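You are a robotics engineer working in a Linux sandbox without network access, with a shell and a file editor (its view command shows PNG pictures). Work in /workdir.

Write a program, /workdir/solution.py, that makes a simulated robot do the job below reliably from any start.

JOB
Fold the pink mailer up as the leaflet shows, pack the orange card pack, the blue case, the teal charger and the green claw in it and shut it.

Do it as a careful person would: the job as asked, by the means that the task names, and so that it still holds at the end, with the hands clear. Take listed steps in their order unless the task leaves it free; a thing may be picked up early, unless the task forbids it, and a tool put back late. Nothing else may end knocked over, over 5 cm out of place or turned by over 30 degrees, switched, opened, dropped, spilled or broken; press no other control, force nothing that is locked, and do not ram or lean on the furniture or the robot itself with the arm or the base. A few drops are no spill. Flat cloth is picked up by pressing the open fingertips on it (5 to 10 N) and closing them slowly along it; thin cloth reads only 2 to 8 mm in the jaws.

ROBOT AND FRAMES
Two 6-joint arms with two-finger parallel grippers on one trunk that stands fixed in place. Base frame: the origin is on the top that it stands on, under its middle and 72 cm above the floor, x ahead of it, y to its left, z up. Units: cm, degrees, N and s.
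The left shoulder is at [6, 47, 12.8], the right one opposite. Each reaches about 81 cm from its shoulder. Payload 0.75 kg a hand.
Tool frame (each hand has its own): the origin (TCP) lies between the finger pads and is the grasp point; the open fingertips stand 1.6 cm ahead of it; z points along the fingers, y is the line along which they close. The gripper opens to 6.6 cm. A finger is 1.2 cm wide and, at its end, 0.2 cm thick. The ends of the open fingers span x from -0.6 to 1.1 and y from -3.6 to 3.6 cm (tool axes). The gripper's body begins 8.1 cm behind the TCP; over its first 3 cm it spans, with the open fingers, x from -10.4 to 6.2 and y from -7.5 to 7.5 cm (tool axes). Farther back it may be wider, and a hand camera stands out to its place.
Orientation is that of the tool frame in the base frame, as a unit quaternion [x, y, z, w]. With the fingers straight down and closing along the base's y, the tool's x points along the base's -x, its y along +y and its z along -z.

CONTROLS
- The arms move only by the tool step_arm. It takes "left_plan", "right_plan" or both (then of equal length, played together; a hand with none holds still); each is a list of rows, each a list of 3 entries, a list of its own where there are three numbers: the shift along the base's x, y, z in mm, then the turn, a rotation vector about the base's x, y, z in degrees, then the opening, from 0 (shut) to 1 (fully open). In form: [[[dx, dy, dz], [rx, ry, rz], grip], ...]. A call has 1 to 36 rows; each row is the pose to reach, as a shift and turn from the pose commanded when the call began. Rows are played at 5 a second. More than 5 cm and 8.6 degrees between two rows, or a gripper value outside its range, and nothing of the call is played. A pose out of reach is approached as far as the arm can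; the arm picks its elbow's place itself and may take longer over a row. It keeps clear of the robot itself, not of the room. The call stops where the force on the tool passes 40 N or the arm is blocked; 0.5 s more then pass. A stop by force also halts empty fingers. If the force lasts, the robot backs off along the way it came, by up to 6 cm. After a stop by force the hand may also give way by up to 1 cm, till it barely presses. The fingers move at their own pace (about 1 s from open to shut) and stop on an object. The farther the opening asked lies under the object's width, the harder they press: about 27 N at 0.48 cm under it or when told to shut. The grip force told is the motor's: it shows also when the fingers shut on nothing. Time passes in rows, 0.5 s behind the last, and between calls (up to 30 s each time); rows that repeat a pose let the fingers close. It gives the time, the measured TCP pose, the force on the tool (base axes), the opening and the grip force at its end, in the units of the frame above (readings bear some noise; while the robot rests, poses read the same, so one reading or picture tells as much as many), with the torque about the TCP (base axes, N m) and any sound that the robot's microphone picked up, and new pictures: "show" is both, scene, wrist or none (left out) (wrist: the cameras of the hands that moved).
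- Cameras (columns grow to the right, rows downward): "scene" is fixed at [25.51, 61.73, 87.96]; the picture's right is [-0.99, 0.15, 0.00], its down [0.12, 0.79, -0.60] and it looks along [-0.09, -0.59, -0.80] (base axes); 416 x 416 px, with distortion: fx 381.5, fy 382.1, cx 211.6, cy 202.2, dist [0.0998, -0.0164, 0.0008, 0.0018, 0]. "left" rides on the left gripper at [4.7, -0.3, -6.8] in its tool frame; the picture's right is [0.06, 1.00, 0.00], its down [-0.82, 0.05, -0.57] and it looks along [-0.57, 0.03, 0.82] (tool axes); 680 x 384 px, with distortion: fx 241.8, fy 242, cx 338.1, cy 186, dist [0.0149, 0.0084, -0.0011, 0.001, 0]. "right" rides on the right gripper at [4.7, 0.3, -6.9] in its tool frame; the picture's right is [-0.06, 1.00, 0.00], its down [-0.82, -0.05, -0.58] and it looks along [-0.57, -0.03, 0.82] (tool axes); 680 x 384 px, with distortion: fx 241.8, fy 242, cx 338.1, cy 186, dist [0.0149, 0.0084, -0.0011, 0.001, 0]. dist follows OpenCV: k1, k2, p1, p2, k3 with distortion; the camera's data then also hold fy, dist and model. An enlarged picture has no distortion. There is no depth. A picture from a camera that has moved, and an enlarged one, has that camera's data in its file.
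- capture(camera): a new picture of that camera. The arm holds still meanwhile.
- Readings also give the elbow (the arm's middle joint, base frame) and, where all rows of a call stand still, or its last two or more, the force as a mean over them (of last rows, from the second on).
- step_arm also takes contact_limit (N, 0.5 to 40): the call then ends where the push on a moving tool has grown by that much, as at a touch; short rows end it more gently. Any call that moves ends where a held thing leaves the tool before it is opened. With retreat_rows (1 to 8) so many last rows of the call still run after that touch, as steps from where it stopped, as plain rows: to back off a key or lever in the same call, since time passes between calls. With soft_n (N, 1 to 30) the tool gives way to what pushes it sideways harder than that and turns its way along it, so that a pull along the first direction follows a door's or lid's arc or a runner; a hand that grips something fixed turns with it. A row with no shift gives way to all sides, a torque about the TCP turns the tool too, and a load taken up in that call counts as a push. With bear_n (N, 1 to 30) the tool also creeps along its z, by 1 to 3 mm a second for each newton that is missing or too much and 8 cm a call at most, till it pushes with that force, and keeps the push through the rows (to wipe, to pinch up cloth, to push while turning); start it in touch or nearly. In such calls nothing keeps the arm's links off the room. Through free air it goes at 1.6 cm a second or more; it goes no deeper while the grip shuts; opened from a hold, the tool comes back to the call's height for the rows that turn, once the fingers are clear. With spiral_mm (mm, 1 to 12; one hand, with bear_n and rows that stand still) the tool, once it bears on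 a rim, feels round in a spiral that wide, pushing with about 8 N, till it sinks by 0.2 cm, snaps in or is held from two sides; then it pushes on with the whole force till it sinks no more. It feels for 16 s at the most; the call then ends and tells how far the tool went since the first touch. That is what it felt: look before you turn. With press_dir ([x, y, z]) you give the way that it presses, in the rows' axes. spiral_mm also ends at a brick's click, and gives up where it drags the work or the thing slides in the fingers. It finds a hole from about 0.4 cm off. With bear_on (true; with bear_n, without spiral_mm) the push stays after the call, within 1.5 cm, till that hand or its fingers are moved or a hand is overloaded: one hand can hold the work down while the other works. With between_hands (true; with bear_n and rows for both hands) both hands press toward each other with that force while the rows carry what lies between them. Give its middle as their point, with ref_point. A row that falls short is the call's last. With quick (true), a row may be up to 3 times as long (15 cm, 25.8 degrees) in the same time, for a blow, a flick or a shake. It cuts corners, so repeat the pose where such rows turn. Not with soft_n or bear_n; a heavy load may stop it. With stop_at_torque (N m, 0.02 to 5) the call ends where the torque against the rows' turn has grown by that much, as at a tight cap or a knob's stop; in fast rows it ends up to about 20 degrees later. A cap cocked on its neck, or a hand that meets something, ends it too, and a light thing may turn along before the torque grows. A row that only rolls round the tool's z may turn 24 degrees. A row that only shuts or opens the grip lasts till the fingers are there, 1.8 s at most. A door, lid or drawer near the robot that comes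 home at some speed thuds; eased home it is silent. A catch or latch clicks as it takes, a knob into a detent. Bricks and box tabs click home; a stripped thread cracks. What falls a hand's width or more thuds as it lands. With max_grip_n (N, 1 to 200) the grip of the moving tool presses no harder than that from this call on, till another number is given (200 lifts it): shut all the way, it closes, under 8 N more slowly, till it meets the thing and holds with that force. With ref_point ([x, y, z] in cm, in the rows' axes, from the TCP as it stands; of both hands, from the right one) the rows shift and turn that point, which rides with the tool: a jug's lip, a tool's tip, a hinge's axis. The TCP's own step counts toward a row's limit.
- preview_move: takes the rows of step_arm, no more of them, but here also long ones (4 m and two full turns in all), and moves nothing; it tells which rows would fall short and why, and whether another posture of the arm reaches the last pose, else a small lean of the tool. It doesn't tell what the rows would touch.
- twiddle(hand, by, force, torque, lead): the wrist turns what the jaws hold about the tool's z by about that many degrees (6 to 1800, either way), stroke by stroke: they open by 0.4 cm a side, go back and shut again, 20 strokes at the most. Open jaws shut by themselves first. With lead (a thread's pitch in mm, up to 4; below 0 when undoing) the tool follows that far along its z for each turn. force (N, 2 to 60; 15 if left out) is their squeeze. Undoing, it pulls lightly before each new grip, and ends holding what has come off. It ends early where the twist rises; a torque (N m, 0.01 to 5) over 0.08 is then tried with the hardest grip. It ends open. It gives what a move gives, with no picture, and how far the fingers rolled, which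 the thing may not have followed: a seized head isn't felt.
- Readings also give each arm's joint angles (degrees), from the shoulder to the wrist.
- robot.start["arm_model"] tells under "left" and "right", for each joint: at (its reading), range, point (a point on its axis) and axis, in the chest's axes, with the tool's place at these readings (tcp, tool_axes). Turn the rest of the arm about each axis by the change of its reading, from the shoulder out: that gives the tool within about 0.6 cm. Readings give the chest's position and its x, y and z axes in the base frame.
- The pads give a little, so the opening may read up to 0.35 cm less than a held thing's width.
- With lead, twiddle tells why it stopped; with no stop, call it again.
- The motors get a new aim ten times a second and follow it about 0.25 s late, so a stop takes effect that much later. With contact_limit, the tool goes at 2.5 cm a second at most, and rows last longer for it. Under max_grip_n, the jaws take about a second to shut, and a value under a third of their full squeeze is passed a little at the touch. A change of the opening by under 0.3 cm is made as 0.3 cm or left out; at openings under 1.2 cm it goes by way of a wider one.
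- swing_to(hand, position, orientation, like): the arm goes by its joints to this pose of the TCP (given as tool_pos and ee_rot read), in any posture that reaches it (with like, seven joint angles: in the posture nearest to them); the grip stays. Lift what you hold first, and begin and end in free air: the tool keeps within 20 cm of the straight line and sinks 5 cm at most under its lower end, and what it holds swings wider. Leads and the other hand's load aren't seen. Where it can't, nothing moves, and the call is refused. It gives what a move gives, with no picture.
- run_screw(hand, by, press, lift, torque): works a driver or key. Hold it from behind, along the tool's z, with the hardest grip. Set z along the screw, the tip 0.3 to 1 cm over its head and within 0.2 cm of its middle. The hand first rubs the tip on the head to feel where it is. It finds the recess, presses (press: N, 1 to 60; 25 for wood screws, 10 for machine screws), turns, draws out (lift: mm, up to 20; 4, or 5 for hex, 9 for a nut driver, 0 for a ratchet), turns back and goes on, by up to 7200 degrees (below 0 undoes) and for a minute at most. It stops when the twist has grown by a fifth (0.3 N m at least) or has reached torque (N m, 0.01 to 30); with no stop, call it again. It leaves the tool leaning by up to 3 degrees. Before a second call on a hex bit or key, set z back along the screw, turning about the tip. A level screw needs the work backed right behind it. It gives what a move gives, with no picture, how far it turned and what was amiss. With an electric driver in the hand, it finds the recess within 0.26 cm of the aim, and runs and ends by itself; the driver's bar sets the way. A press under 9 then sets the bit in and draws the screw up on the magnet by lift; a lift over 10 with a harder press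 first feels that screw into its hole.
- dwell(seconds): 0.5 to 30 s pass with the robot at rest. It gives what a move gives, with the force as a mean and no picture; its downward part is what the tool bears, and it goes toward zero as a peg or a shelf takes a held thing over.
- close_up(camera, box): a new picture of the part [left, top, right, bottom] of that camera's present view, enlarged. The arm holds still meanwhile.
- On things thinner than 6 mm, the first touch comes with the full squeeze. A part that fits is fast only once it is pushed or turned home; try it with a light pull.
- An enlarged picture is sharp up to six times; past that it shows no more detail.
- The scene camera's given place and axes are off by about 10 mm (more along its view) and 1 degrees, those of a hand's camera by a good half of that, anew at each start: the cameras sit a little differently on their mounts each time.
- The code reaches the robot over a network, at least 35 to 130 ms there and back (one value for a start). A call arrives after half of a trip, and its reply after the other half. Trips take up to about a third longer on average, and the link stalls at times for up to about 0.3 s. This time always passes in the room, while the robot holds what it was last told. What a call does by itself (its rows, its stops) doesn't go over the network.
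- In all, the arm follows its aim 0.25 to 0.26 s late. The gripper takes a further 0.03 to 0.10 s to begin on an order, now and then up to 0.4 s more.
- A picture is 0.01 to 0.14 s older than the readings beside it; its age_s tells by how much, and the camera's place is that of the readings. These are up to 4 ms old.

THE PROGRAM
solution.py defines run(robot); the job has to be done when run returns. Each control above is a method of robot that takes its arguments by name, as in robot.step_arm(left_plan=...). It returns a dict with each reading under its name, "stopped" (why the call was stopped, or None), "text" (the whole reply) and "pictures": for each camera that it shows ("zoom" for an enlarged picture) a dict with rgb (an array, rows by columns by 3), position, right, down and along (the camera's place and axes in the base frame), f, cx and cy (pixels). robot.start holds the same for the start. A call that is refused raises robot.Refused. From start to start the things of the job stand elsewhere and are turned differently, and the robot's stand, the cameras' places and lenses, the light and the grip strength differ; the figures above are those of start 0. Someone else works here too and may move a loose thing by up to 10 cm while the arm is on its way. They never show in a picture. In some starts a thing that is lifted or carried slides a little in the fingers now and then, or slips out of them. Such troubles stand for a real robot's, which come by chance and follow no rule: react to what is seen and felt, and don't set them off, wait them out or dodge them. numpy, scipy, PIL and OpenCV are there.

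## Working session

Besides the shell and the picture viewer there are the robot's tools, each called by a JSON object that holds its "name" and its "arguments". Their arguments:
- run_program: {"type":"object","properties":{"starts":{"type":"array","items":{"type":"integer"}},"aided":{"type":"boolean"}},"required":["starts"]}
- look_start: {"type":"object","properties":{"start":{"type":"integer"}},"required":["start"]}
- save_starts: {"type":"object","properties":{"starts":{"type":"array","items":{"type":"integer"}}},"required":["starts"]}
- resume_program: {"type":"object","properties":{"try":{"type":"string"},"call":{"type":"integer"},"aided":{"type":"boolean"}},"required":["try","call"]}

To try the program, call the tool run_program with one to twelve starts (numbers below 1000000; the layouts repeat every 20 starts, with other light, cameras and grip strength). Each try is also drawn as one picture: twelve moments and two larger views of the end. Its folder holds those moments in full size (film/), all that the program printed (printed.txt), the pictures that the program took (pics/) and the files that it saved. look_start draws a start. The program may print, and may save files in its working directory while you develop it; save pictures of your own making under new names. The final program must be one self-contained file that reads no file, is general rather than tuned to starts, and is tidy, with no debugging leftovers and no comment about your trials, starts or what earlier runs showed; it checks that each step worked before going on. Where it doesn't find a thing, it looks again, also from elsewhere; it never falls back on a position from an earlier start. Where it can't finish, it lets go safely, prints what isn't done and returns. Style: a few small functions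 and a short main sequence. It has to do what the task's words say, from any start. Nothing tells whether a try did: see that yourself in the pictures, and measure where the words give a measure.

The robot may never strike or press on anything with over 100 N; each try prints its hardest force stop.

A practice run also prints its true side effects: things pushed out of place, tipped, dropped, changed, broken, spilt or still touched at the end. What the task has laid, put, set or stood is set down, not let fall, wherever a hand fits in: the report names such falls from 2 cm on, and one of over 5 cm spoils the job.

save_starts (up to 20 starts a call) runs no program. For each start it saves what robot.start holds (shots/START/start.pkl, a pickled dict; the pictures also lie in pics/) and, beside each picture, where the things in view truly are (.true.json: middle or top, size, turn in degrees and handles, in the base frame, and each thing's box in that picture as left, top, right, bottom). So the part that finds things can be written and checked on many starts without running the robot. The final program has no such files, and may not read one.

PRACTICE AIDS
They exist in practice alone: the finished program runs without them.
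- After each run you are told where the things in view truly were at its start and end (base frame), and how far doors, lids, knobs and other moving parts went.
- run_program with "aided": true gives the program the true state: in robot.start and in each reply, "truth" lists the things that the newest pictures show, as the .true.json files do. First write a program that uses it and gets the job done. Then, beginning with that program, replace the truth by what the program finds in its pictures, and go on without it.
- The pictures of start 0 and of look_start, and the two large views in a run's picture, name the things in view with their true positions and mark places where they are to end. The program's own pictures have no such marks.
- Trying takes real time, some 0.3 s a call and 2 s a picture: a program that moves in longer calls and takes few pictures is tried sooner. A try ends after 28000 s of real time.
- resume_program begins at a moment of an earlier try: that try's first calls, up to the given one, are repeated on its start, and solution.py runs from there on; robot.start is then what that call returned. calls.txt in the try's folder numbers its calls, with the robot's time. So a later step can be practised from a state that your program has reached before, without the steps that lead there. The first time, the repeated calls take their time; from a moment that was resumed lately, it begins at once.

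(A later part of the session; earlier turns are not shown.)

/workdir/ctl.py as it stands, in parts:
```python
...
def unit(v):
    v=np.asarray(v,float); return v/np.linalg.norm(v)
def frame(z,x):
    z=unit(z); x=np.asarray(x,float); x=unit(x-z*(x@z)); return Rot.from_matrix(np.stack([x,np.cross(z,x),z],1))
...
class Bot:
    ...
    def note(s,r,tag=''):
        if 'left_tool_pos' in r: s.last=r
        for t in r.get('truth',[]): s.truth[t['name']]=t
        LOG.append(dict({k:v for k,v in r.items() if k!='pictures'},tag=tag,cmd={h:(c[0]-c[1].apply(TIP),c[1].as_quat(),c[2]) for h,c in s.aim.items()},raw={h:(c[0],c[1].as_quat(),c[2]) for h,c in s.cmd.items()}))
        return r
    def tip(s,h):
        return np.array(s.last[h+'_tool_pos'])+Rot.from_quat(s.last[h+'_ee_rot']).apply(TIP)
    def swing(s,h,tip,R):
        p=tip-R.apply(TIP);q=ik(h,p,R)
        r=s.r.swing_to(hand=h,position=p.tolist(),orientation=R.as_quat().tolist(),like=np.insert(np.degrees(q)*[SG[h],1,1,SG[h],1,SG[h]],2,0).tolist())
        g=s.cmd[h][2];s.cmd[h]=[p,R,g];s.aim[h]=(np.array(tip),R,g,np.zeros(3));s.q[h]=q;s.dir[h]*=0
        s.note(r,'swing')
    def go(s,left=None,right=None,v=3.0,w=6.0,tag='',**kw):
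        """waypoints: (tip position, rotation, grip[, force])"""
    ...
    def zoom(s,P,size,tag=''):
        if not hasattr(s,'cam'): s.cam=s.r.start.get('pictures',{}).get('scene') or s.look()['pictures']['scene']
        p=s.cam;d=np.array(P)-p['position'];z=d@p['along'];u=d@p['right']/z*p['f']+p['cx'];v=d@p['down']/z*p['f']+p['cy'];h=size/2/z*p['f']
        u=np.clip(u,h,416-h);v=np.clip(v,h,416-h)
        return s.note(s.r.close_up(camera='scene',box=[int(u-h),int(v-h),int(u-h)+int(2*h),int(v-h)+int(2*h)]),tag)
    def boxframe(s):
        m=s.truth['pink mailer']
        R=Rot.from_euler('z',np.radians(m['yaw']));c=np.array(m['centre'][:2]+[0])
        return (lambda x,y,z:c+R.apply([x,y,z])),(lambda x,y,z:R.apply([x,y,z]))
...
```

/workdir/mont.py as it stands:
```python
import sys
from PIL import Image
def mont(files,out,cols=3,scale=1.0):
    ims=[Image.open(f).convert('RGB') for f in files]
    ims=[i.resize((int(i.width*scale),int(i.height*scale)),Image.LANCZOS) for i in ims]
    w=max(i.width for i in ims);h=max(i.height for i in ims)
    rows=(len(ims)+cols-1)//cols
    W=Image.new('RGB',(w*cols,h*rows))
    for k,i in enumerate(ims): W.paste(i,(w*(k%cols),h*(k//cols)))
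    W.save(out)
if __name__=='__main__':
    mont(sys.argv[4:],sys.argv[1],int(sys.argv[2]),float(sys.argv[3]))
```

```bash
cd /workdir; python3 show.py - rt;  python3 mont.py v/a.png 4 .8 $(ls runs/012_*/pics/*.png | tail -n 4)
```

```text
1 swing  |r 39.6 -47.1 18.9 e 0.0 0.0 -0.0 a0.1 F 2 0 1 g6.61  M[20.0, -2.3, 0.2]107,0
2 swing  |r 27.0 -25.3 10.2 e 0.0 -0.1 -0.5 a1.0 F 8 0 0 g6.61  M[20.0, -2.3, 0.2]107,0
3 low  |r 26.9 -25.4 2.1 e -0.1 -0.2 -0.4 a0.9 F 3 -1 6 g6.61  M[20.0, -2.3, 0.2]107,0
4 push  |r 26.5 -23.1 2.2 e 0.4 -0.8 -0.3 a1.4 F 7 -22 13 g6.58  M[20.0, -2.3, 0.2]107,0
5 lift  |r 26.6 -22.9 3.5 e 0.5 -0.6 -0.2 a1.1 F 2 -14 -7 g6.61 liw6 lwt6 M[20.1, -2.2, 0.2]108,0
6 back  |r 26.9 -25.4 2.0 e -0.1 -0.3 -0.4 a0.7 F 2 -0 8 g6.58  M[20.0, -2.2, 0.2]108,0
7 push  |r 26.8 -22.9 2.1 e 0.3 -0.8 -0.4 a1.5 F -3 -22 12 g6.61  M[20.1, -2.1, 0.2]108,0
8 lift  |r 27.0 -22.6 3.5 e 0.5 -0.6 -0.1 a1.1 F 2 -14 -8 g6.61 liw7 lwt7 M[20.1, -2.1, 0.2]108,0
9 back  |r 27.5 -25.2 2.1 e 0.0 -0.2 -0.4 a0.7 F 3 2 6 g6.61  M[20.1, -2.1, 0.2]108,0
10 push  |r 26.7 -22.9 2.0 e 0.1 -0.9 -0.4 a1.6 F 3 -25 16 g6.55  M[20.1, -2.1, 0.2]108,0
11 lift  |r 27.1 -22.5 3.5 e 0.5 -0.6 -0.2 a0.8 F 3 -14 -6 g6.61 liw7 lwt6 M[20.2, -1.9, 0.2]109,0
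12 back  |r 27.6 -25.1 2.0 e 0.0 -0.2 -0.4 a0.6 F 2 1 8 g6.55  M[20.2, -1.9, 0.2]109,0
13 in  |r 25.7 -19.1 3.6 e 0.0 0.0 -0.1 a0.6 F -1 -2 -8 g6.61  M[20.2, -1.9, 0.2]109,0
14 release  |r 27.6 -24.6 3.8 e 0.1 0.2 0.1 a0.6 F -9 -2 3 g6.61  M[20.2, -1.9, 0.2]109,0
15 in stopped in row 6 (right hand): the force on the tool passed its limit  |r 27.3 -24.0 2.1 e -0.0 -0.0 0.0 a0.0 F -3 2 0 g6.58  M[20.2, -1.9, 0.2]109,0
17 to-16  |r 24.8 -15.3 6.0 e 0.4 0.0 0.4 a1.1 F -0 -1 -8 g6.61  M[20.2, -1.9, 0.2]109,0
18 release  |r 27.7 -24.8 3.7 e 0.2 0.0 0.4 a0.7 F -5 0 4 g6.61  M[20.2, -1.9, 0.2]109,0
19 to-14  |r 24.1 -13.3 5.9 e 0.3 0.1 0.3 a0.8 F -1 -2 -7 g6.61  M[20.2, -2.0, 0.2]109,0
20 release  |r 27.7 -24.9 3.6 e 0.2 -0.1 0.4 a0.6 F -5 -1 3 g6.61  M[20.2, -2.0, 0.2]109,0
21 to-12  |r 23.6 -11.5 6.1 e 0.4 -0.0 0.4 a1.1 F -7 -7 3 g6.61  M[20.2, -2.0, 0.2]109,0
22 release  |r 27.9 -24.7 3.6 e 0.4 0.1 0.3 a1.1 F 0 1 4 g6.61  M[20.2, -2.0, 0.2]109,0
23 to-10  |r 22.9 -9.7 6.1 e 0.3 -0.0 0.5 a1.1 F -7 -8 2 g6.61  M[20.2, -2.0, 0.2]109,0
25 release  |r 27.7 -24.7 3.7 e 0.2 0.1 0.4 a0.6 F -7 -1 4 g6.61  M[20.2, -2.0, 0.2]109,0
26 to-8  |r 22.3 -7.7 6.1 e 0.3 0.1 0.4 a1.0 F -6 -9 2 g6.61  M[20.2, -2.0, 0.2]109,0
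27 release  |r 27.7 -24.8 3.7 e 0.2 0.0 0.4 a0.5 F -6 -1 3 g6.61  M[20.2, -2.0, 0.2]109,0
28 to-6  |r 21.7 -5.9 6.1 e 0.4 -0.1 0.4 a0.8 F -7 -9 2 g6.61  M[20.2, -2.0, 0.2]109,0
29 release  |r 27.5 -24.8 3.7 e 0.0 0.1 0.4 a0.5 F -6 -0 3 g6.61  M[20.2, -2.0, 0.2]109,0
30 dwell  |r 27.6 -24.8 3.7 e 0.1 0.1 0.4 a0.7 F -3 -0 4 g6.61  M[20.2, -2.0, 0.2]109,0
```

View /workdir/v/a.png

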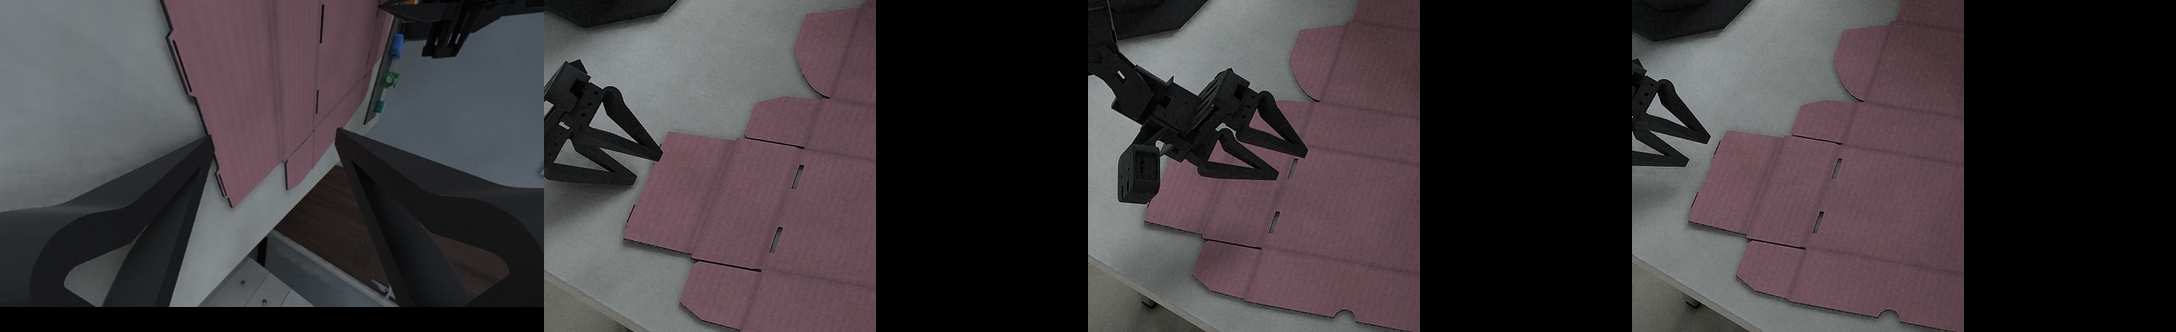

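```bash
cd /workdir
cat > e1.py <<'EOF'
def tot(b): return sum(b.truth['pink mailer left '+n]['now'] for n in('outer wall','wall top','inner wall'))
def main(b):
    P,D=b.boxframe()
    RL=frame(D(-.7,0,-1),D(1,0,0))
    p=np.radians(45)
    R=frame(D(np.cos(p),0,-np.sin(p)),D(0,1,0))
    def pose(x,z,F=(0,0,0),g=1): return (P(x,0,z)+R.apply([0,g*3.3+.1,0]),R,g,D(*F))
    b.swing('left',P(9,0,8),RL);b.swing('right',pose(-26,8)[0],R)
    b.go(left=[(P(9,0,2),RL,0),(P(9,0,.7),RL,0),(P(9,0,.7),RL,0,[0,0,-15])],right=[pose(-26,2),pose(-26,0),pose(-26,-.4,(0,0,-6))],tag='low')
    b.go(right=[pose(-24,-.4,(2,0,-3)),pose(-23,-.4,(0,0,-3))],v=.5,tag='push')
    def arc(a,r=5.5):
        t=np.radians(a);return pose(-17.45-r*np.cos(t),r*np.sin(t)-.2)
    for a in (20,40,60,80):
        b.go(right=[arc(a-10),arc(a)],v=.5,tag='arc%d'%a)
    b.go(right=[pose(-20,8),pose(-26,5),pose(-26,1)],tag='release')
    if tot(b)<3: return
    b.go(right=[pose(-26,-.2),pose(-22,-.2),pose(-19,0),pose(-17,0.5)],v=1,tag='in')
    b.zoom(P(-16,0,4),30)
    for x in (-16,-14,-12,-10,-8,-6):
        b.go(right=[pose(-24,.4),pose(-19,1.5),pose(x,3)],v=2,tag='to%g'%x)
        if x==-12: b.zoom(P(-12,0,4),35)
        b.go(right=pose(-26,.6),v=3,tag='release')
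    b.note(b.r.dwell(seconds=4),'dwell')
    b.zoom(P(-12,0,4),35)
EOF
cat ctl.py e1.py > solution.py
```

```text
(no output)
```

{"name": "run_program", "arguments": {"starts": [10], "aided": true}}

```text
start 10: the program ran to its end; ended at 15 s after 9 calls; force stops 1, the hardest at 40 N; side effects: odds mailer is still touched; picture: runs/013_start10/film.png
truly, at the start (base frame, cm): pink mailer middle [20.0, -2.3, 0.2], turned 107.0 degrees; orange card pack middle [7.5, 32.5, 1.6], turned 94.0 degrees; pink mailer inside top [19.6, -2.4, 0.3], turned 107.0 degrees; blue case middle [16.1, 32.9, 1.6], turned 84.0 degrees; teal charger middle [30.9, 32.7, 1.7], turned 170.0 degrees; green claw middle [23.5, 32.0, 2.4], turned 98.0 degrees; small work board middle [19.0, 32.5, 0.3], turned 90.0 degrees; pink mailer left inner wall middle [26.0, -22.3, 0.2], turned to 0.0 degrees (shut 90.0, open 0.0); pink mailer left wall top middle [25.0, -19.0, 0.2], turned to 0.0 degrees (shut 90.0, open 0.0); pink mailer right inner wall middle [13.9, 17.7, 0.2], turned to 0.0 degrees (shut 90.0, open 0.0); pink mailer left outer wall middle [24.0, -15.7, 0.2], turned to 0.0 degrees (shut 90.0, open 0.0); pink mailer right front ear middle [25.3, 13.4, 0.2], turned to -0.0 degrees (shut 90.0, open 0.0); pink mailer left front ear middle [33.1, -12.4, 0.2], turned to -0.0 degrees (shut 90.0, open 0.0); pink mailer right wall top middle [14.9, 14.4, 0.2], turned to 0.0 degrees (shut 90.0, open 0.0); pink mailer left back ear middle [14.6, -18.0, 0.2], turned to 0.0 degrees (shut 90.0, open 0.0); pink mailer right outer wall middle [15.9, 11.1, 0.2], turned to 0.0 degrees (shut 90.0, open 0.0)
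truly, at the end (base frame, cm): pink mailer middle [20.0, -2.4, 0.2], turned 107.0 degrees; orange card pack middle [7.5, 32.5, 1.6], turned 94.0 degrees; pink mailer inside top [19.7, -2.5, 0.3], turned 107.0 degrees; blue case middle [16.1, 32.9, 1.6], turned 84.0 degrees; teal charger middle [30.9, 32.7, 1.7], turned 170.0 degrees; green claw middle [23.5, 32.0, 2.4], turned 98.0 degrees; pink mailer right outer wall middle [16.0, 11.1, 0.2], turned to 0.0 degrees (shut 90.0, open 0.0); pink mailer left inner wall middle [26.0, -22.4, 0.2], turned to 0.0 degrees (shut 90.0, open 0.0); pink mailer right wall top middle [15.0, 14.4, 0.2], turned to -0.0 degrees (shut 90.0, open 0.0); pink mailer left wall top middle [25.1, -19.1, 0.2], turned to 0.0 degrees (shut 90.0, open 0.0); pink mailer right inner wall middle [14.0, 17.7, 0.2], turned to -0.0 degrees (shut 90.0, open 0.0); pink mailer right front ear middle [25.4, 13.3, 0.2], turned to 0.0 degrees (shut 90.0, open 0.0); pink mailer left outer wall middle [24.1, -15.8, 0.2], turned to -0.0 degrees (shut 90.0, open 0.0); pink mailer back wall middle [10.6, -5.2, 0.2], turned to 0.0 degrees (shut 90.0, open 0.0); pink mailer front wall middle [29.4, 0.4, 0.2], turned to 0.0 degrees (shut 90.0, open 0.0); pink mailer left front ear middle [33.2, -12.5, 0.2], turned to -0.0 degrees (shut 90.0, open 0.0)
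truly, parts that move: pink mailer left inner wall turns from 90 (shut) to 0 (open) degrees: 0 at the start, 0 to 0 on the way, 0 at the end; pink mailer left wall top turns from 90 (shut) to 0 (open) degrees: 0 at the start, 0 to 0 on the way, 0 at the end; pink mailer right inner wall turns from 90 (shut) to 0 (open) degrees: 0 at the start, 0 to 0 on the way, -0 at the end; pink mailer left outer wall turns from 90 (shut) to 0 (open) degrees: 0 at the start, 0 to 0 on the way, -0 at the end; pink mailer right front ear turns from 90 (shut) to 0 (open) degrees: -0 at the start, -0 to -0 on the way, 0 at the end; pink mailer left front ear turns from 90 (shut) to 0 (open) degrees: -0 at the start, -0 to -0 on the way, -0 at the end; pink mailer right wall top turns from 90 (shut) to 0 (open) degrees: 0 at the start, 0 to 0 on the way, -0 at the end; pink mailer left back ear turns from 90 (shut) to 0 (open) degrees: 0 at the start, 0 to 0 on the way, 0 at the end
```

```bash
cd /workdir; python3 show.py - rt;  python3 mont.py v/a.png 3 .8 $(ls runs/013_*/pics/*.png | tail -n 3)
```

```text
1 swing  |r 39.6 -47.1 18.9 e 0.0 0.0 -0.0 a0.1 F 2 0 1 g6.61  M[20.0, -2.3, 0.2]107,0
2 swing  |r 26.9 -25.0 9.7 e 0.0 -0.2 -0.7 a1.8 F 12 2 -2 g6.61  M[20.0, -2.3, 0.2]107,0
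3 low  |r 26.8 -25.0 1.8 e -0.1 -0.2 -0.2 a0.4 F 1 -5 18 g6.47  M[20.0, -2.3, 0.2]107,0
4 push stopped in row 4 (right hand): the force on the tool passed its limit  |r 26.9 -24.8 1.9 e -0.0 0.0 0.0 a0.0 F 1 2 2 g6.58  M[20.0, -2.3, 0.2]107,0
5 arc20  |r 26.1 -21.6 4.3 e 0.2 0.0 0.2 a0.5 F -0 -0 -10 g6.61  M[20.0, -2.4, 0.2]107,0
6 arc40  |r 25.9 -20.7 6.0 e 0.2 -0.0 0.2 a0.4 F -1 -0 -9 g6.61  M[20.0, -2.4, 0.2]107,0
7 arc60  |r 25.6 -19.2 7.3 e 0.4 0.1 0.4 a0.7 F 2 -1 -6 g6.61  M[20.0, -2.4, 0.2]107,0
8 arc80  |r 24.9 -17.5 7.8 e 0.2 0.1 0.2 a0.9 F 0 -2 -7 g6.61  M[20.0, -2.4, 0.2]107,0
9 release  |r 27.2 -25.0 3.7 e 0.3 -0.2 0.3 a0.9 F 3 1 6 g6.61  M[20.0, -2.4, 0.2]107,0
```

View /workdir/v/a.png

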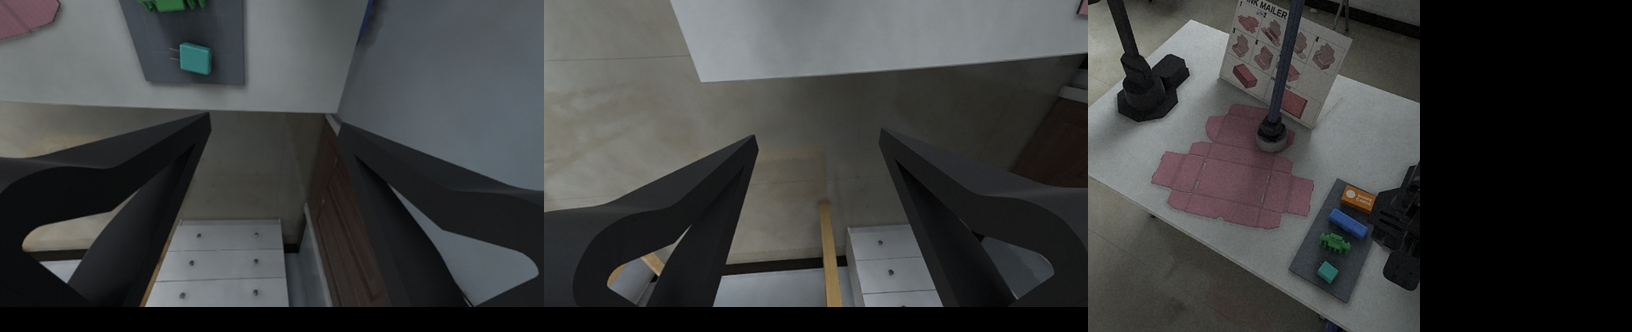

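```bash
cd /workdir
python3 - <<'EOF'
s=open('/workdir/e1.py').read()
s=s.replace("""pose(-26,-.4,(0,0,-6))],tag='low')
    b.go(right=[pose(-24,-.4,(2,0,-3)),pose(-23,-.4,(0,0,-3))],v=.5,tag='push')""","""pose(-26,-.3,(0,0,-5))],tag='low')
    z0=(b.tip('right')-R.apply([0,3.4,0]))[2]
    b.go(right=[pose(-26,z0+.03),pose(-24,z0+.03),pose(-23,z0+.03)],v=.5,tag='push')""").replace("r*np.sin(t)-.2","r*np.sin(t)+z0+.1")
s=s.replace("    if tot(b)<3: return\n","    if tot(b)<2: return\n").replace("pose(-26,-.2),pose(-22,-.2),pose(-19,0)","pose(-26,z0+.1),pose(-22,z0+.1),pose(-19,0)")
open('/workdir/e1.py','w').write(s)
EOF
cat ctl.py e1.py > solution.py
```

```text
(no output)
```

{"name": "run_program", "arguments": {"starts": [10], "aided": true}}

```text
start 10: the program ran to its end; ended at 47 s after 26 calls; force stops 1, the hardest at 40 N; side effects: odds mailer left inner is still touched; picture: runs/014_start10/film.png
truly, at the start (base frame, cm): pink mailer middle [20.0, -2.3, 0.2], turned 107.0 degrees; orange card pack middle [7.5, 32.5, 1.6], turned 94.0 degrees; pink mailer inside top [19.6, -2.4, 0.3], turned 107.0 degrees; blue case middle [16.1, 32.9, 1.6], turned 84.0 degrees; teal charger middle [30.9, 32.7, 1.7], turned 170.0 degrees; green claw middle [23.5, 32.0, 2.4], turned 98.0 degrees; small work board middle [19.0, 32.5, 0.3], turned 90.0 degrees; pink mailer left inner wall middle [26.0, -22.3, 0.2], turned to 0.0 degrees (shut 90.0, open 0.0); pink mailer left wall top middle [25.0, -19.0, 0.2], turned to 0.0 degrees (shut 90.0, open 0.0); pink mailer right inner wall middle [13.9, 17.7, 0.2], turned to 0.0 degrees (shut 90.0, open 0.0); pink mailer left outer wall middle [24.0, -15.7, 0.2], turned to 0.0 degrees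 (shut 90.0, open 0.0); pink mailer right front ear middle [25.3, 13.4, 0.2], turned to -0.0 degrees (shut 90.0, open 0.0); pink mailer left front ear middle [33.1, -12.4, 0.2], turned to -0.0 degrees (shut 90.0, open 0.0); pink mailer right wall top middle [14.9, 14.4, 0.2], turned to 0.0 degrees (shut 90.0, open 0.0); pink mailer left back ear middle [14.6, -18.0, 0.2], turned to 0.0 degrees (shut 90.0, open 0.0); pink mailer right outer wall middle [15.9, 11.1, 0.2], turned to 0.0 degrees (shut 90.0, open 0.0)
truly, at the end (base frame, cm): pink mailer middle [26.1, -16.7, 0.2], turned 103.0 degrees; orange card pack middle [7.2, 35.0, 1.6], turned 91.0 degrees; pink mailer inside top [25.7, -16.8, 0.3], turned 103.0 degrees; blue case middle [15.8, 35.0, 1.6], turned 81.0 degrees; teal charger middle [30.5, 34.1, 1.7], turned 166.0 degrees; green claw middle [23.1, 33.8, 2.4], turned 95.0 degrees; pink mailer right inner wall middle [21.4, 3.6, 0.2], turned to -0.0 degrees (shut 90.0, open 0.0); pink mailer left inner wall middle [29.4, -31.2, 1.2], turned to 154.9 degrees (shut 90.0, open 0.0); pink mailer left outer wall middle [29.2, -30.4, 0.2], turned to 0.7 degrees (shut 90.0, open 0.0); pink mailer right wall top middle [22.2, 0.3, 0.2], turned to -0.1 degrees (shut 90.0, open 0.0); pink mailer left back ear middle [19.7, -32.1, 0.2], turned to 0.2 degrees (shut 90.0, open 0.0); pink mailer left front ear middle [38.5, -27.7, 0.2], turned to 0.2 degrees (shut 90.0, open 0.0); pink mailer right outer wall middle [23.0, -3.1, 0.2], turned to 0.1 degrees (shut 90.0, open 0.0); pink mailer right back ear middle [13.7, -5.8, 0.2], turned to 0.2 degrees (shut 90.0, open 0.0); pink mailer back wall middle [16.5, -18.9, 0.2], turned to -0.0 degrees (shut 90.0, open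 0.0); pink mailer front wall middle [35.6, -14.6, 0.2], turned to 0.2 degrees (shut 90.0, open 0.0)
truly, parts that move: pink mailer left inner wall turns from 90 (shut) to 0 (open) degrees: 0 at the start, 0 to 154.9 on the way, 154.9 at the end; pink mailer left wall top turns from 90 (shut) to 0 (open) degrees: 0 at the start, 0 to 14.3 on the way, 9.3 at the end; pink mailer right inner wall turns from 90 (shut) to 0 (open) degrees: 0 at the start, 0 to 0.1 on the way, -0 at the end; pink mailer left outer wall turns from 90 (shut) to 0 (open) degrees: 0 at the start, -0.1 to 21.7 on the way, 0.7 at the end; pink mailer right front ear turns from 90 (shut) to 0 (open) degrees: -0 at the start, -0 to 0.2 on the way, 0.2 at the end; pink mailer left front ear turns from 90 (shut) to 0 (open) degrees: -0 at the start, -0 to 0.2 on the way, 0.2 at the end; pink mailer right wall top turns from 90 (shut) to 0 (open) degrees: 0 at the start, -0.1 to 0.2 on the way, -0.1 at the end; pink mailer left back ear turns from 90 (shut) to 0 (open) degrees: 0 at the start, 0 to 0.2 on the way, 0.2 at the end
```

```bash
cd /workdir; python3 show.py - rt
```

```text
1 swing  |r 39.6 -47.1 18.9 e 0.0 0.0 -0.0 a0.1 F 2 0 1 g6.61  M[20.0, -2.3, 0.2]107,0
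2 swing  |r 26.9 -25.0 9.7 e 0.0 -0.2 -0.7 a1.8 F 12 2 -2 g6.61  M[20.0, -2.3, 0.2]107,0
3 low  |r 26.8 -25.0 1.9 e -0.1 -0.2 -0.2 a0.5 F 3 -2 12 g6.55  M[20.0, -2.3, 0.2]107,0
4 push  |r 26.7 -22.9 1.9 e 0.6 -0.9 -0.0 a1.7 F -7 -31 21 g6.61  M[20.1, -2.3, 0.2]107,0
5 arc20  |r 26.7 -22.6 3.5 e 0.8 -1.0 -0.3 a1.6 F 3 -18 -6 g6.61 liw8 lwt7 M[20.1, -2.3, 0.2]107,0
6 arc40  |r 26.5 -21.5 5.7 e 0.9 -0.8 0.2 a1.7 F 1 -19 3 g6.61 liw25 lwt12 M[20.1, -2.2, 0.2]107,0
7 arc60  |r 25.9 -19.5 7.5 e 0.7 -0.2 0.7 a1.3 F 0 -11 7 g6.55 liw59 lwt5 M[20.1, -2.2, 0.2]107,0
8 arc80  |r 25.3 -17.5 8.1 e 0.6 0.1 0.8 a1.7 F 2 -4 1 g6.55 liw80 lwt6 M[20.1, -2.2, 0.2]107,0
9 release  |r 26.9 -25.0 3.4 e -0.0 -0.1 0.0 a0.2 F 3 0 5 g6.61 liw38 M[20.1, -2.2, 0.2]107,0
10 in stopped in row 7 (right hand): the force on the tool passed its limit  |r 26.2 -22.5 1.9 e -0.0 -0.0 0.0 a0.0 F -1 1 -1 g6.58 liw38 M[20.1, -2.2, 0.2]107,0
12 to-16  |r 24.7 -15.5 5.6 e 0.8 -0.2 0.1 a1.6 F 2 -8 -7 g6.61 liw100 low21 lwt14 M[20.1, -2.2, 0.2]107,0
13 release  |r 27.0 -24.7 3.4 e 0.1 0.2 0.4 a1.2 F 2 3 4 g6.61 liw48 low6 lwt1 M[20.0, -1.9, 0.2]107,0
14 to-14  |r 24.1 -13.5 5.8 e 0.7 -0.1 0.4 a1.5 F -4 -11 -0 g6.61 liw90 low22 lwt10 M[19.3, 0.1, 0.2]109,0
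15 release  |r 27.0 -24.6 3.4 e 0.1 0.3 0.4 a0.9 F -2 1 4 g6.61 liw48 low6 lwt1 M[19.3, 0.1, 0.2]109,0
16 to-12  |r 23.4 -11.7 5.7 e 0.6 -0.2 0.3 a1.7 F -6 -13 3 g6.61 liw89 low21 lwt9 M[18.6, 1.9, 0.2]110,0
18 release  |r 27.2 -24.7 3.3 e 0.3 0.2 0.3 a1.1 F 2 2 5 g6.61 liw48 low7 lwt1 M[18.6, 2.0, 0.2]110,0
19 to-10  |r 22.9 -9.7 5.9 e 0.6 -0.1 0.5 a1.3 F -6 -11 3 g6.61 liw121 low14 lwt10 M[18.6, 2.1, 0.2]110,0
20 release  |r 27.2 -24.5 3.3 e 0.3 0.4 0.3 a0.9 F 2 1 5 g6.61 liw59 low4 lwt1 M[18.6, 2.1, 0.2]110,0
21 to-8  |r 22.1 -7.5 5.8 e 0.5 0.1 0.4 a1.3 F -6 -9 2 g6.61 liw137 low11 lwt9 M[18.6, 2.2, 0.2]110,0
22 release  |r 27.2 -24.7 3.5 e 0.3 0.2 0.5 a1.1 F 0 1 5 g6.61 liw69 low4 lwt1 M[18.6, 2.2, 0.2]110,0
23 to-6  |r 21.3 -5.7 5.6 e 0.3 0.0 0.2 a1.3 F -5 -10 3 g6.58 liw137 low7 lwt7 M[18.6, 2.2, 0.2]110,0
24 release  |r 27.1 -24.6 3.5 e 0.2 0.2 0.5 a1.2 F 2 4 6 g6.58 liw155 lwt8 M[26.1, -16.6, 0.2]103,0
25 dwell  |r 27.0 -24.7 3.4 e 0.1 0.1 0.4 a0.9 F 2 2 5 g6.58 liw155 low1 lwt9 M[26.1, -16.7, 0.2]103,0
```

```bash
cd /workdir
python3 - <<'EOF'
import pickle,numpy as np,cv2
S=3
xs=np.arange(-35,75,1/S);ys=np.arange(60,-65,-1/S)
X,Y=np.meshgrid(xs,ys);P=np.stack([X,Y,0*X],-1)
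ims=[]
for i in range(20):
    p=pickle.load(open(f'shots/{i}/start.pkl','rb'))['pictures']['scene']
    d=P-p['position'];z=d@p['along'];a=d@p['right']/z;b=d@p['down']/z;r2=a*a+b*b;k=p.get('dist',np.zeros(5));s=1+k[0]*r2+k[1]*r2*r2
    print(i,p.get('model'),p['rgb'].shape,k,end=';')
    im=cv2.remap(p['rgb'],(a*s*p['f']+p['cx']).astype('f4'),(b*s*p['f']+p['cy']).astype('f4'),cv2.INTER_LINEAR)
    im=np.clip(im*(200/np.percentile(im,97)),0,255).astype('u1')
    for x in range(-20,70,20):
        for y in range(-60,61,20): cv2.drawMarker(im,(int((x+35)*S),int((60-y)*S)),(255,255,0),0,6)
    cv2.putText(im,str(i),(5,20),0,.7,(0,255,0),2)
    ims.append(im)
cv2.imwrite('v/a.png',np.vstack([np.hstack(ims[i:i+5]) for i in range(0,20,5)])[...,::-1])
EOF
```

```text
0 radial (416, 416, 3) [ 0.0998 -0.0164  0.0008  0.0018  0.    ];1 radial (416, 416, 3) [ 0.0998 -0.0164  0.0008  0.0018  0.    ];2 radial (416, 416, 3) [ 0.0998 -0.0164  0.0008  0.0018  0.    ];3 radial (416, 416, 3) [ 0.0998 -0.0164  0.0008  0.0018  0.    ];4 radial (416, 416, 3) [ 0.0998 -0.0164  0.0008  0.0018  0.    ];5 radial (416, 416, 3) [ 0.0998 -0.0164  0.0008  0.0018  0.    ];6 radial (416, 416, 3) [ 0.0998 -0.0164  0.0008  0.0018  0.    ];7 radial (416, 416, 3) [ 0.0998 -0.0164  0.0008  0.0018  0.    ];8 radial (416, 416, 3) [ 0.0998 -0.0164  0.0008  0.0018  0.    ];9 radial (416, 416, 3) [ 0.0998 -0.0164  0.0008  0.0018  0.    ];10 radial (416, 416, 3) [ 0.0998 -0.0164  0.0008  0.0018  0.    ];11 radial (416, 416, 3) [ 0.0998 -0.0164  0.0008  0.0018  0.    ];12 radial (416, 416, 3) [ 0.0998 -0.0164  0.0008  0.0018  0.    ];13 radial (416, 416, 3) [ 0.0998 -0.0164  0.0008  0.0018  0.    ];14 radial (416, 416, 3) [ 0.0998 -0.0164  0.0008  0.0018  0.    ];15 radial (416, 416, 3) [ 0.0998 -0.0164  0.0008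  0.0018  0.    ];16 radial (416, 416, 3) [ 0.0998 -0.0164  0.0008  0.0018  0.    ];17 radial (416, 416, 3) [ 0.0998 -0.0164  0.0008  0.0018  0.    ];18 radial (416, 416, 3) [ 0.0998 -0.0164  0.0008  0.0018  0.    ];19 radial (416, 416, 3) [ 0.0998 -0.0164  0.0008  0.0018  0.    ];
```

View /workdir/v/a.png

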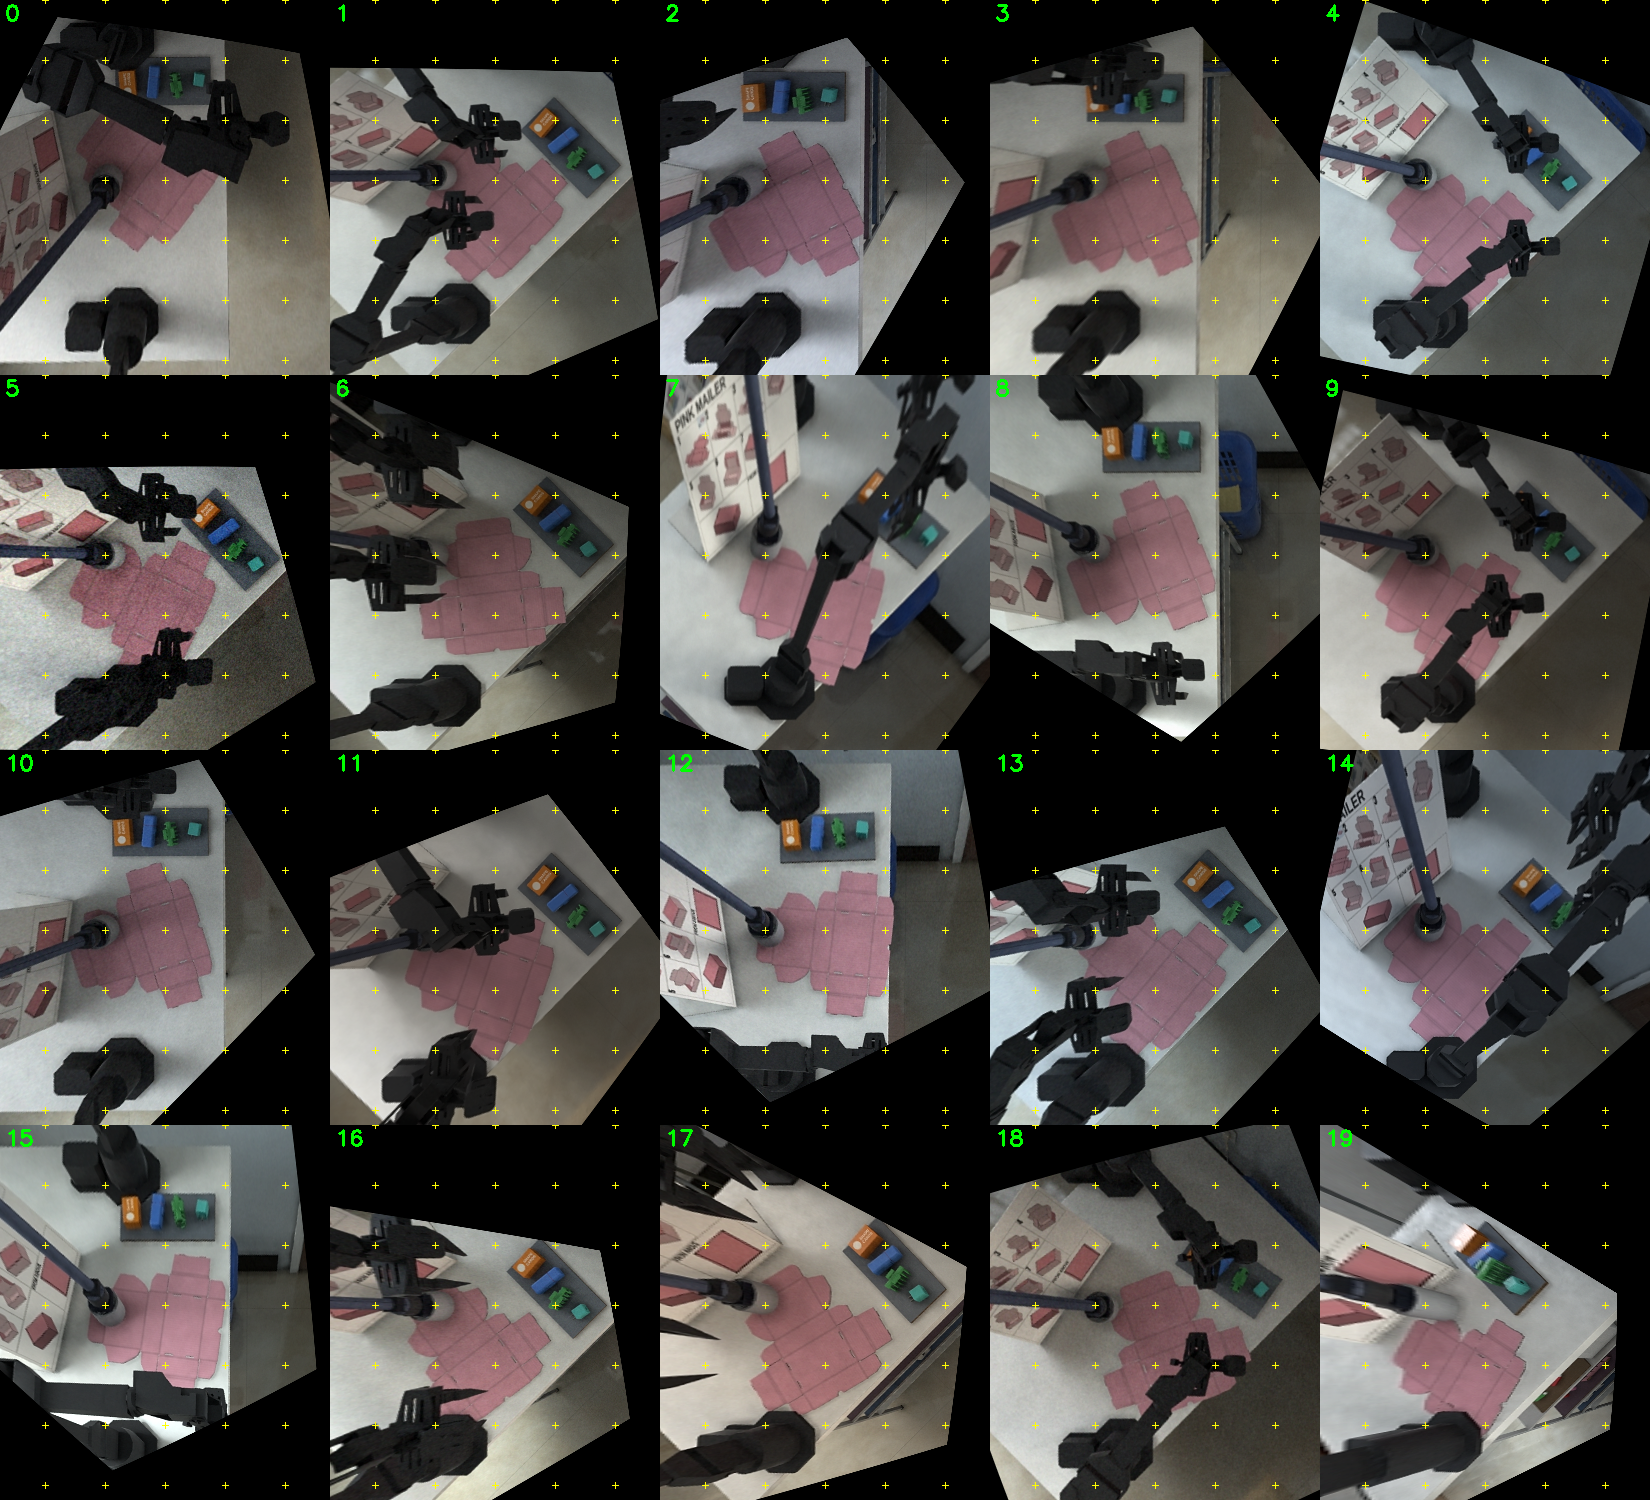

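```bash
cd /workdir
cat > e1.py <<'EOF'
def main(b):
    out=[]
    c=b.r.start['pictures']['scene']['position']
    p=np.array([40,-12,20.]);d=unit((c-p)*[1,1,0])
    for x,g in((-d,1),(np.cross(d,[0,0,1]),1),(d,0)):
        R=frame([0,0,-1],x)
        b.swing('right',p,R);b.go(right=[(p+[0,0,.5],R,g)]*5)
        for z,s in((4,12),(12,30)):
            out.append((b.last,b.zoom(p+[0,0,z],s)['pictures']['zoom']))
    b.zoom([0,0,10],30)
    pickle.dump(out,open('out.pkl','wb'))
    R=frame([0,0,-1],[0,-1,0]);b.swing('right',np.array([15,-20,10]),R)
    for t in ([0,-12,10],[0,-5,10],[12,0,10],[8,0,10],[4,0,10],[6,-30,3]):
        r=b.r.preview_move(right_plan=[[((np.array(t)-[15,-20,10])*10).tolist(),[0,0,0],0]])
        print(t,r['text'][:200])
EOF
cat ctl.py e1.py > solution.py
```

```text
(no output)
```

{"name": "run_program", "arguments": {"starts": [19]}}

```text
start 19: the program ran to its end; ended at 15 s after 20 calls; force stops 0; side effects: none; picture: runs/015_start19/film.png
truly, at the start (base frame, cm): pink mailer middle [12.6, -27.7, 0.2], turned 59.0 degrees; orange card pack middle [12.7, 21.9, 1.6], turned 50.0 degrees; pink mailer inside top [12.2, -27.5, 0.3], turned 59.0 degrees; blue case middle [19.2, 16.2, 1.6], turned 40.0 degrees; teal charger middle [29.8, 5.9, 1.7], turned 126.0 degrees; green claw middle [24.0, 10.5, 2.4], turned 54.0 degrees; small work board middle [21.0, 13.9, 0.3], turned 46.0 degrees; pink mailer right inner wall middle [23.3, -9.8, 0.2], turned to 0.0 degrees (shut 90.0, open 0.0); pink mailer right front ear middle [27.8, -21.1, 0.2], turned to -0.0 degrees (shut 90.0, open 0.0); pink mailer right wall top middle [21.6, -12.7, 0.2], turned to 0.0 degrees (shut 90.0, open 0.0); pink mailer front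 wall middle [21.0, -32.7, 0.2], turned to 0.0 degrees (shut 90.0, open 0.0); pink mailer right outer wall middle [19.8, -15.7, 0.2], turned to 0.0 degrees (shut 90.0, open 0.0); pink mailer right back ear middle [11.2, -11.2, 0.2], turned to 0.0 degrees (shut 90.0, open 0.0); pink mailer left front ear middle [14.0, -44.2, 0.2], turned to -0.0 degrees (shut 90.0, open 0.0); pink mailer right lid wing middle [2.0, -7.3, 0.2], turned to 0.0 degrees (shut 90.0, open 0.0); tote bag middle [20.5, -0.7, -19.4]
truly, at the end (base frame, cm): pink mailer middle [12.6, -27.7, 0.2], turned 59.0 degrees; orange card pack middle [12.7, 21.9, 1.6], turned 50.0 degrees; pink mailer inside top [12.2, -27.5, 0.3], turned 59.0 degrees; blue case middle [19.2, 16.2, 1.6], turned 40.0 degrees; teal charger middle [29.8, 5.9, 1.7], turned 126.0 degrees; green claw middle [24.0, 10.5, 2.4], turned 54.0 degrees; pink mailer right outer wall middle [19.8, -15.7, 0.2], turned to 0.0 degrees (shut 90.0, open 0.0); pink mailer right back ear middle [11.2, -11.2, 0.2], turned to 0.0 degrees (shut 90.0, open 0.0); pink mailer right wall top middle [21.6, -12.7, 0.2], turned to 0.0 degrees (shut 90.0, open 0.0); pink mailer back wall middle [4.2, -22.7, 0.2], turned to -0.0 degrees (shut 90.0, open 0.0); pink mailer right front ear middle [27.8, -21.1, 0.2], turned to -0.0 degrees (shut 90.0, open 0.0); pink mailer right inner wall middle [23.3, -9.8, 0.2], turned to 0.0 degrees (shut 90.0, open 0.0); pink mailer front wall middle [21.0, -32.7, 0.2], turned to 0.0 degrees (shut 90.0, open 0.0); pink mailer right lid wing middle [2.0, -7.3, 0.2], turned to 0.0 degrees (shut 90.0, open 0.0); pink mailer lid middle [-4.1, -17.7, 0.2], turned to 0.0 degrees (shut 90.0, open 0.0); pink mailer left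 outer wall middle [5.4, -39.7, 0.2], turned to 0.0 degrees (shut 90.0, open 0.0)
truly, parts that move: pink mailer right inner wall turns from 90 (shut) to 0 (open) degrees: 0 at the start, 0 to 0 on the way, 0 at the end; pink mailer right front ear turns from 90 (shut) to 0 (open) degrees: -0 at the start, -0 to -0 on the way, -0 at the end; pink mailer right wall top turns from 90 (shut) to 0 (open) degrees: 0 at the start, 0 to 0 on the way, 0 at the end; pink mailer front wall turns from 90 (shut) to 0 (open) degrees: 0 at the start, 0 to 0 on the way, 0 at the end; pink mailer right outer wall turns from 90 (shut) to 0 (open) degrees: 0 at the start, 0 to 0 on the way, 0 at the end; pink mailer right back ear turns from 90 (shut) to 0 (open) degrees: 0 at the start, 0 to 0 on the way, 0 at the end; pink mailer left front ear turns from 90 (shut) to 0 (open) degrees: -0 at the start, -0 to -0 on the way, -0 at the end; pink mailer right lid wing turns from 90 (shut) to 0 (open) degrees: 0 at the start, 0 to 0 on the way, 0 at the end
[0, -12, 10] every row is in reach
[0, -5, 10] every row is in reach
[12, 0, 10] every row is in reach
[8, 0, 10] every row is in reach
[4, 0, 10] right hand would fall short: row 1 (row 1: the arm would meet the robot's body; short by 3.4 cm and 0.0 degrees; no clear posture reaches the last pose from here; it does with the tool turned by [0.0,
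[6, -30, 3] every row is in reach
```

```bash
cd /workdir; python3 - <<'EOF'
import pickle,numpy as np,cv2
from scipy.spatial.transform import Rotation as Rot
o=pickle.load(open('runs/015_start19/out.pkl','rb'));ims=[]
for k,(r,p) in enumerate(o):
    R=Rot.from_quat(r['right_ee_rot']);h=[7,14][k%2];S=480/2/h
    U,Z=np.meshgrid(np.arange(480)/S-h,np.arange(480)/S-2*h+4)
    L=np.stack([U,0*U,Z] if k//2==1 else [0*U,U,Z],-1)
    d=L@R.as_matrix().T+r['right_tool_pos']-p['position'];z=d@p['along']
    im=cv2.remap(p['rgb'],(d@p['right']/z*p['f']+p['cx']).astype('f4'),(d@p['down']/z*p['f']+p['cy']).astype('f4'),cv2.INTER_CUBIC)
    im=(255*(im/255)**.5).astype('u1');st=1+k%2
    for u in range(-h,h+1,st):
        for z in range(4-2*h,5,st): cv2.circle(im,(int((u+h)*S),int((z-4+2*h)*S)),3 if u==z==0 else 1,(255,0,0),-1)
    ims.append(im)
pole=cv2.resize(cv2.imread(sorted(__import__('glob').glob('runs/015_start19/pics/*zoom.png'))[-1])[...,::-1],(480,480))
cv2.imwrite('v/a.png',np.vstack([np.hstack([ims[0],ims[2],ims[4]]),np.hstack([ims[1],ims[3],pole])])[...,::-1])
EOF
```

```text
(no output)
```

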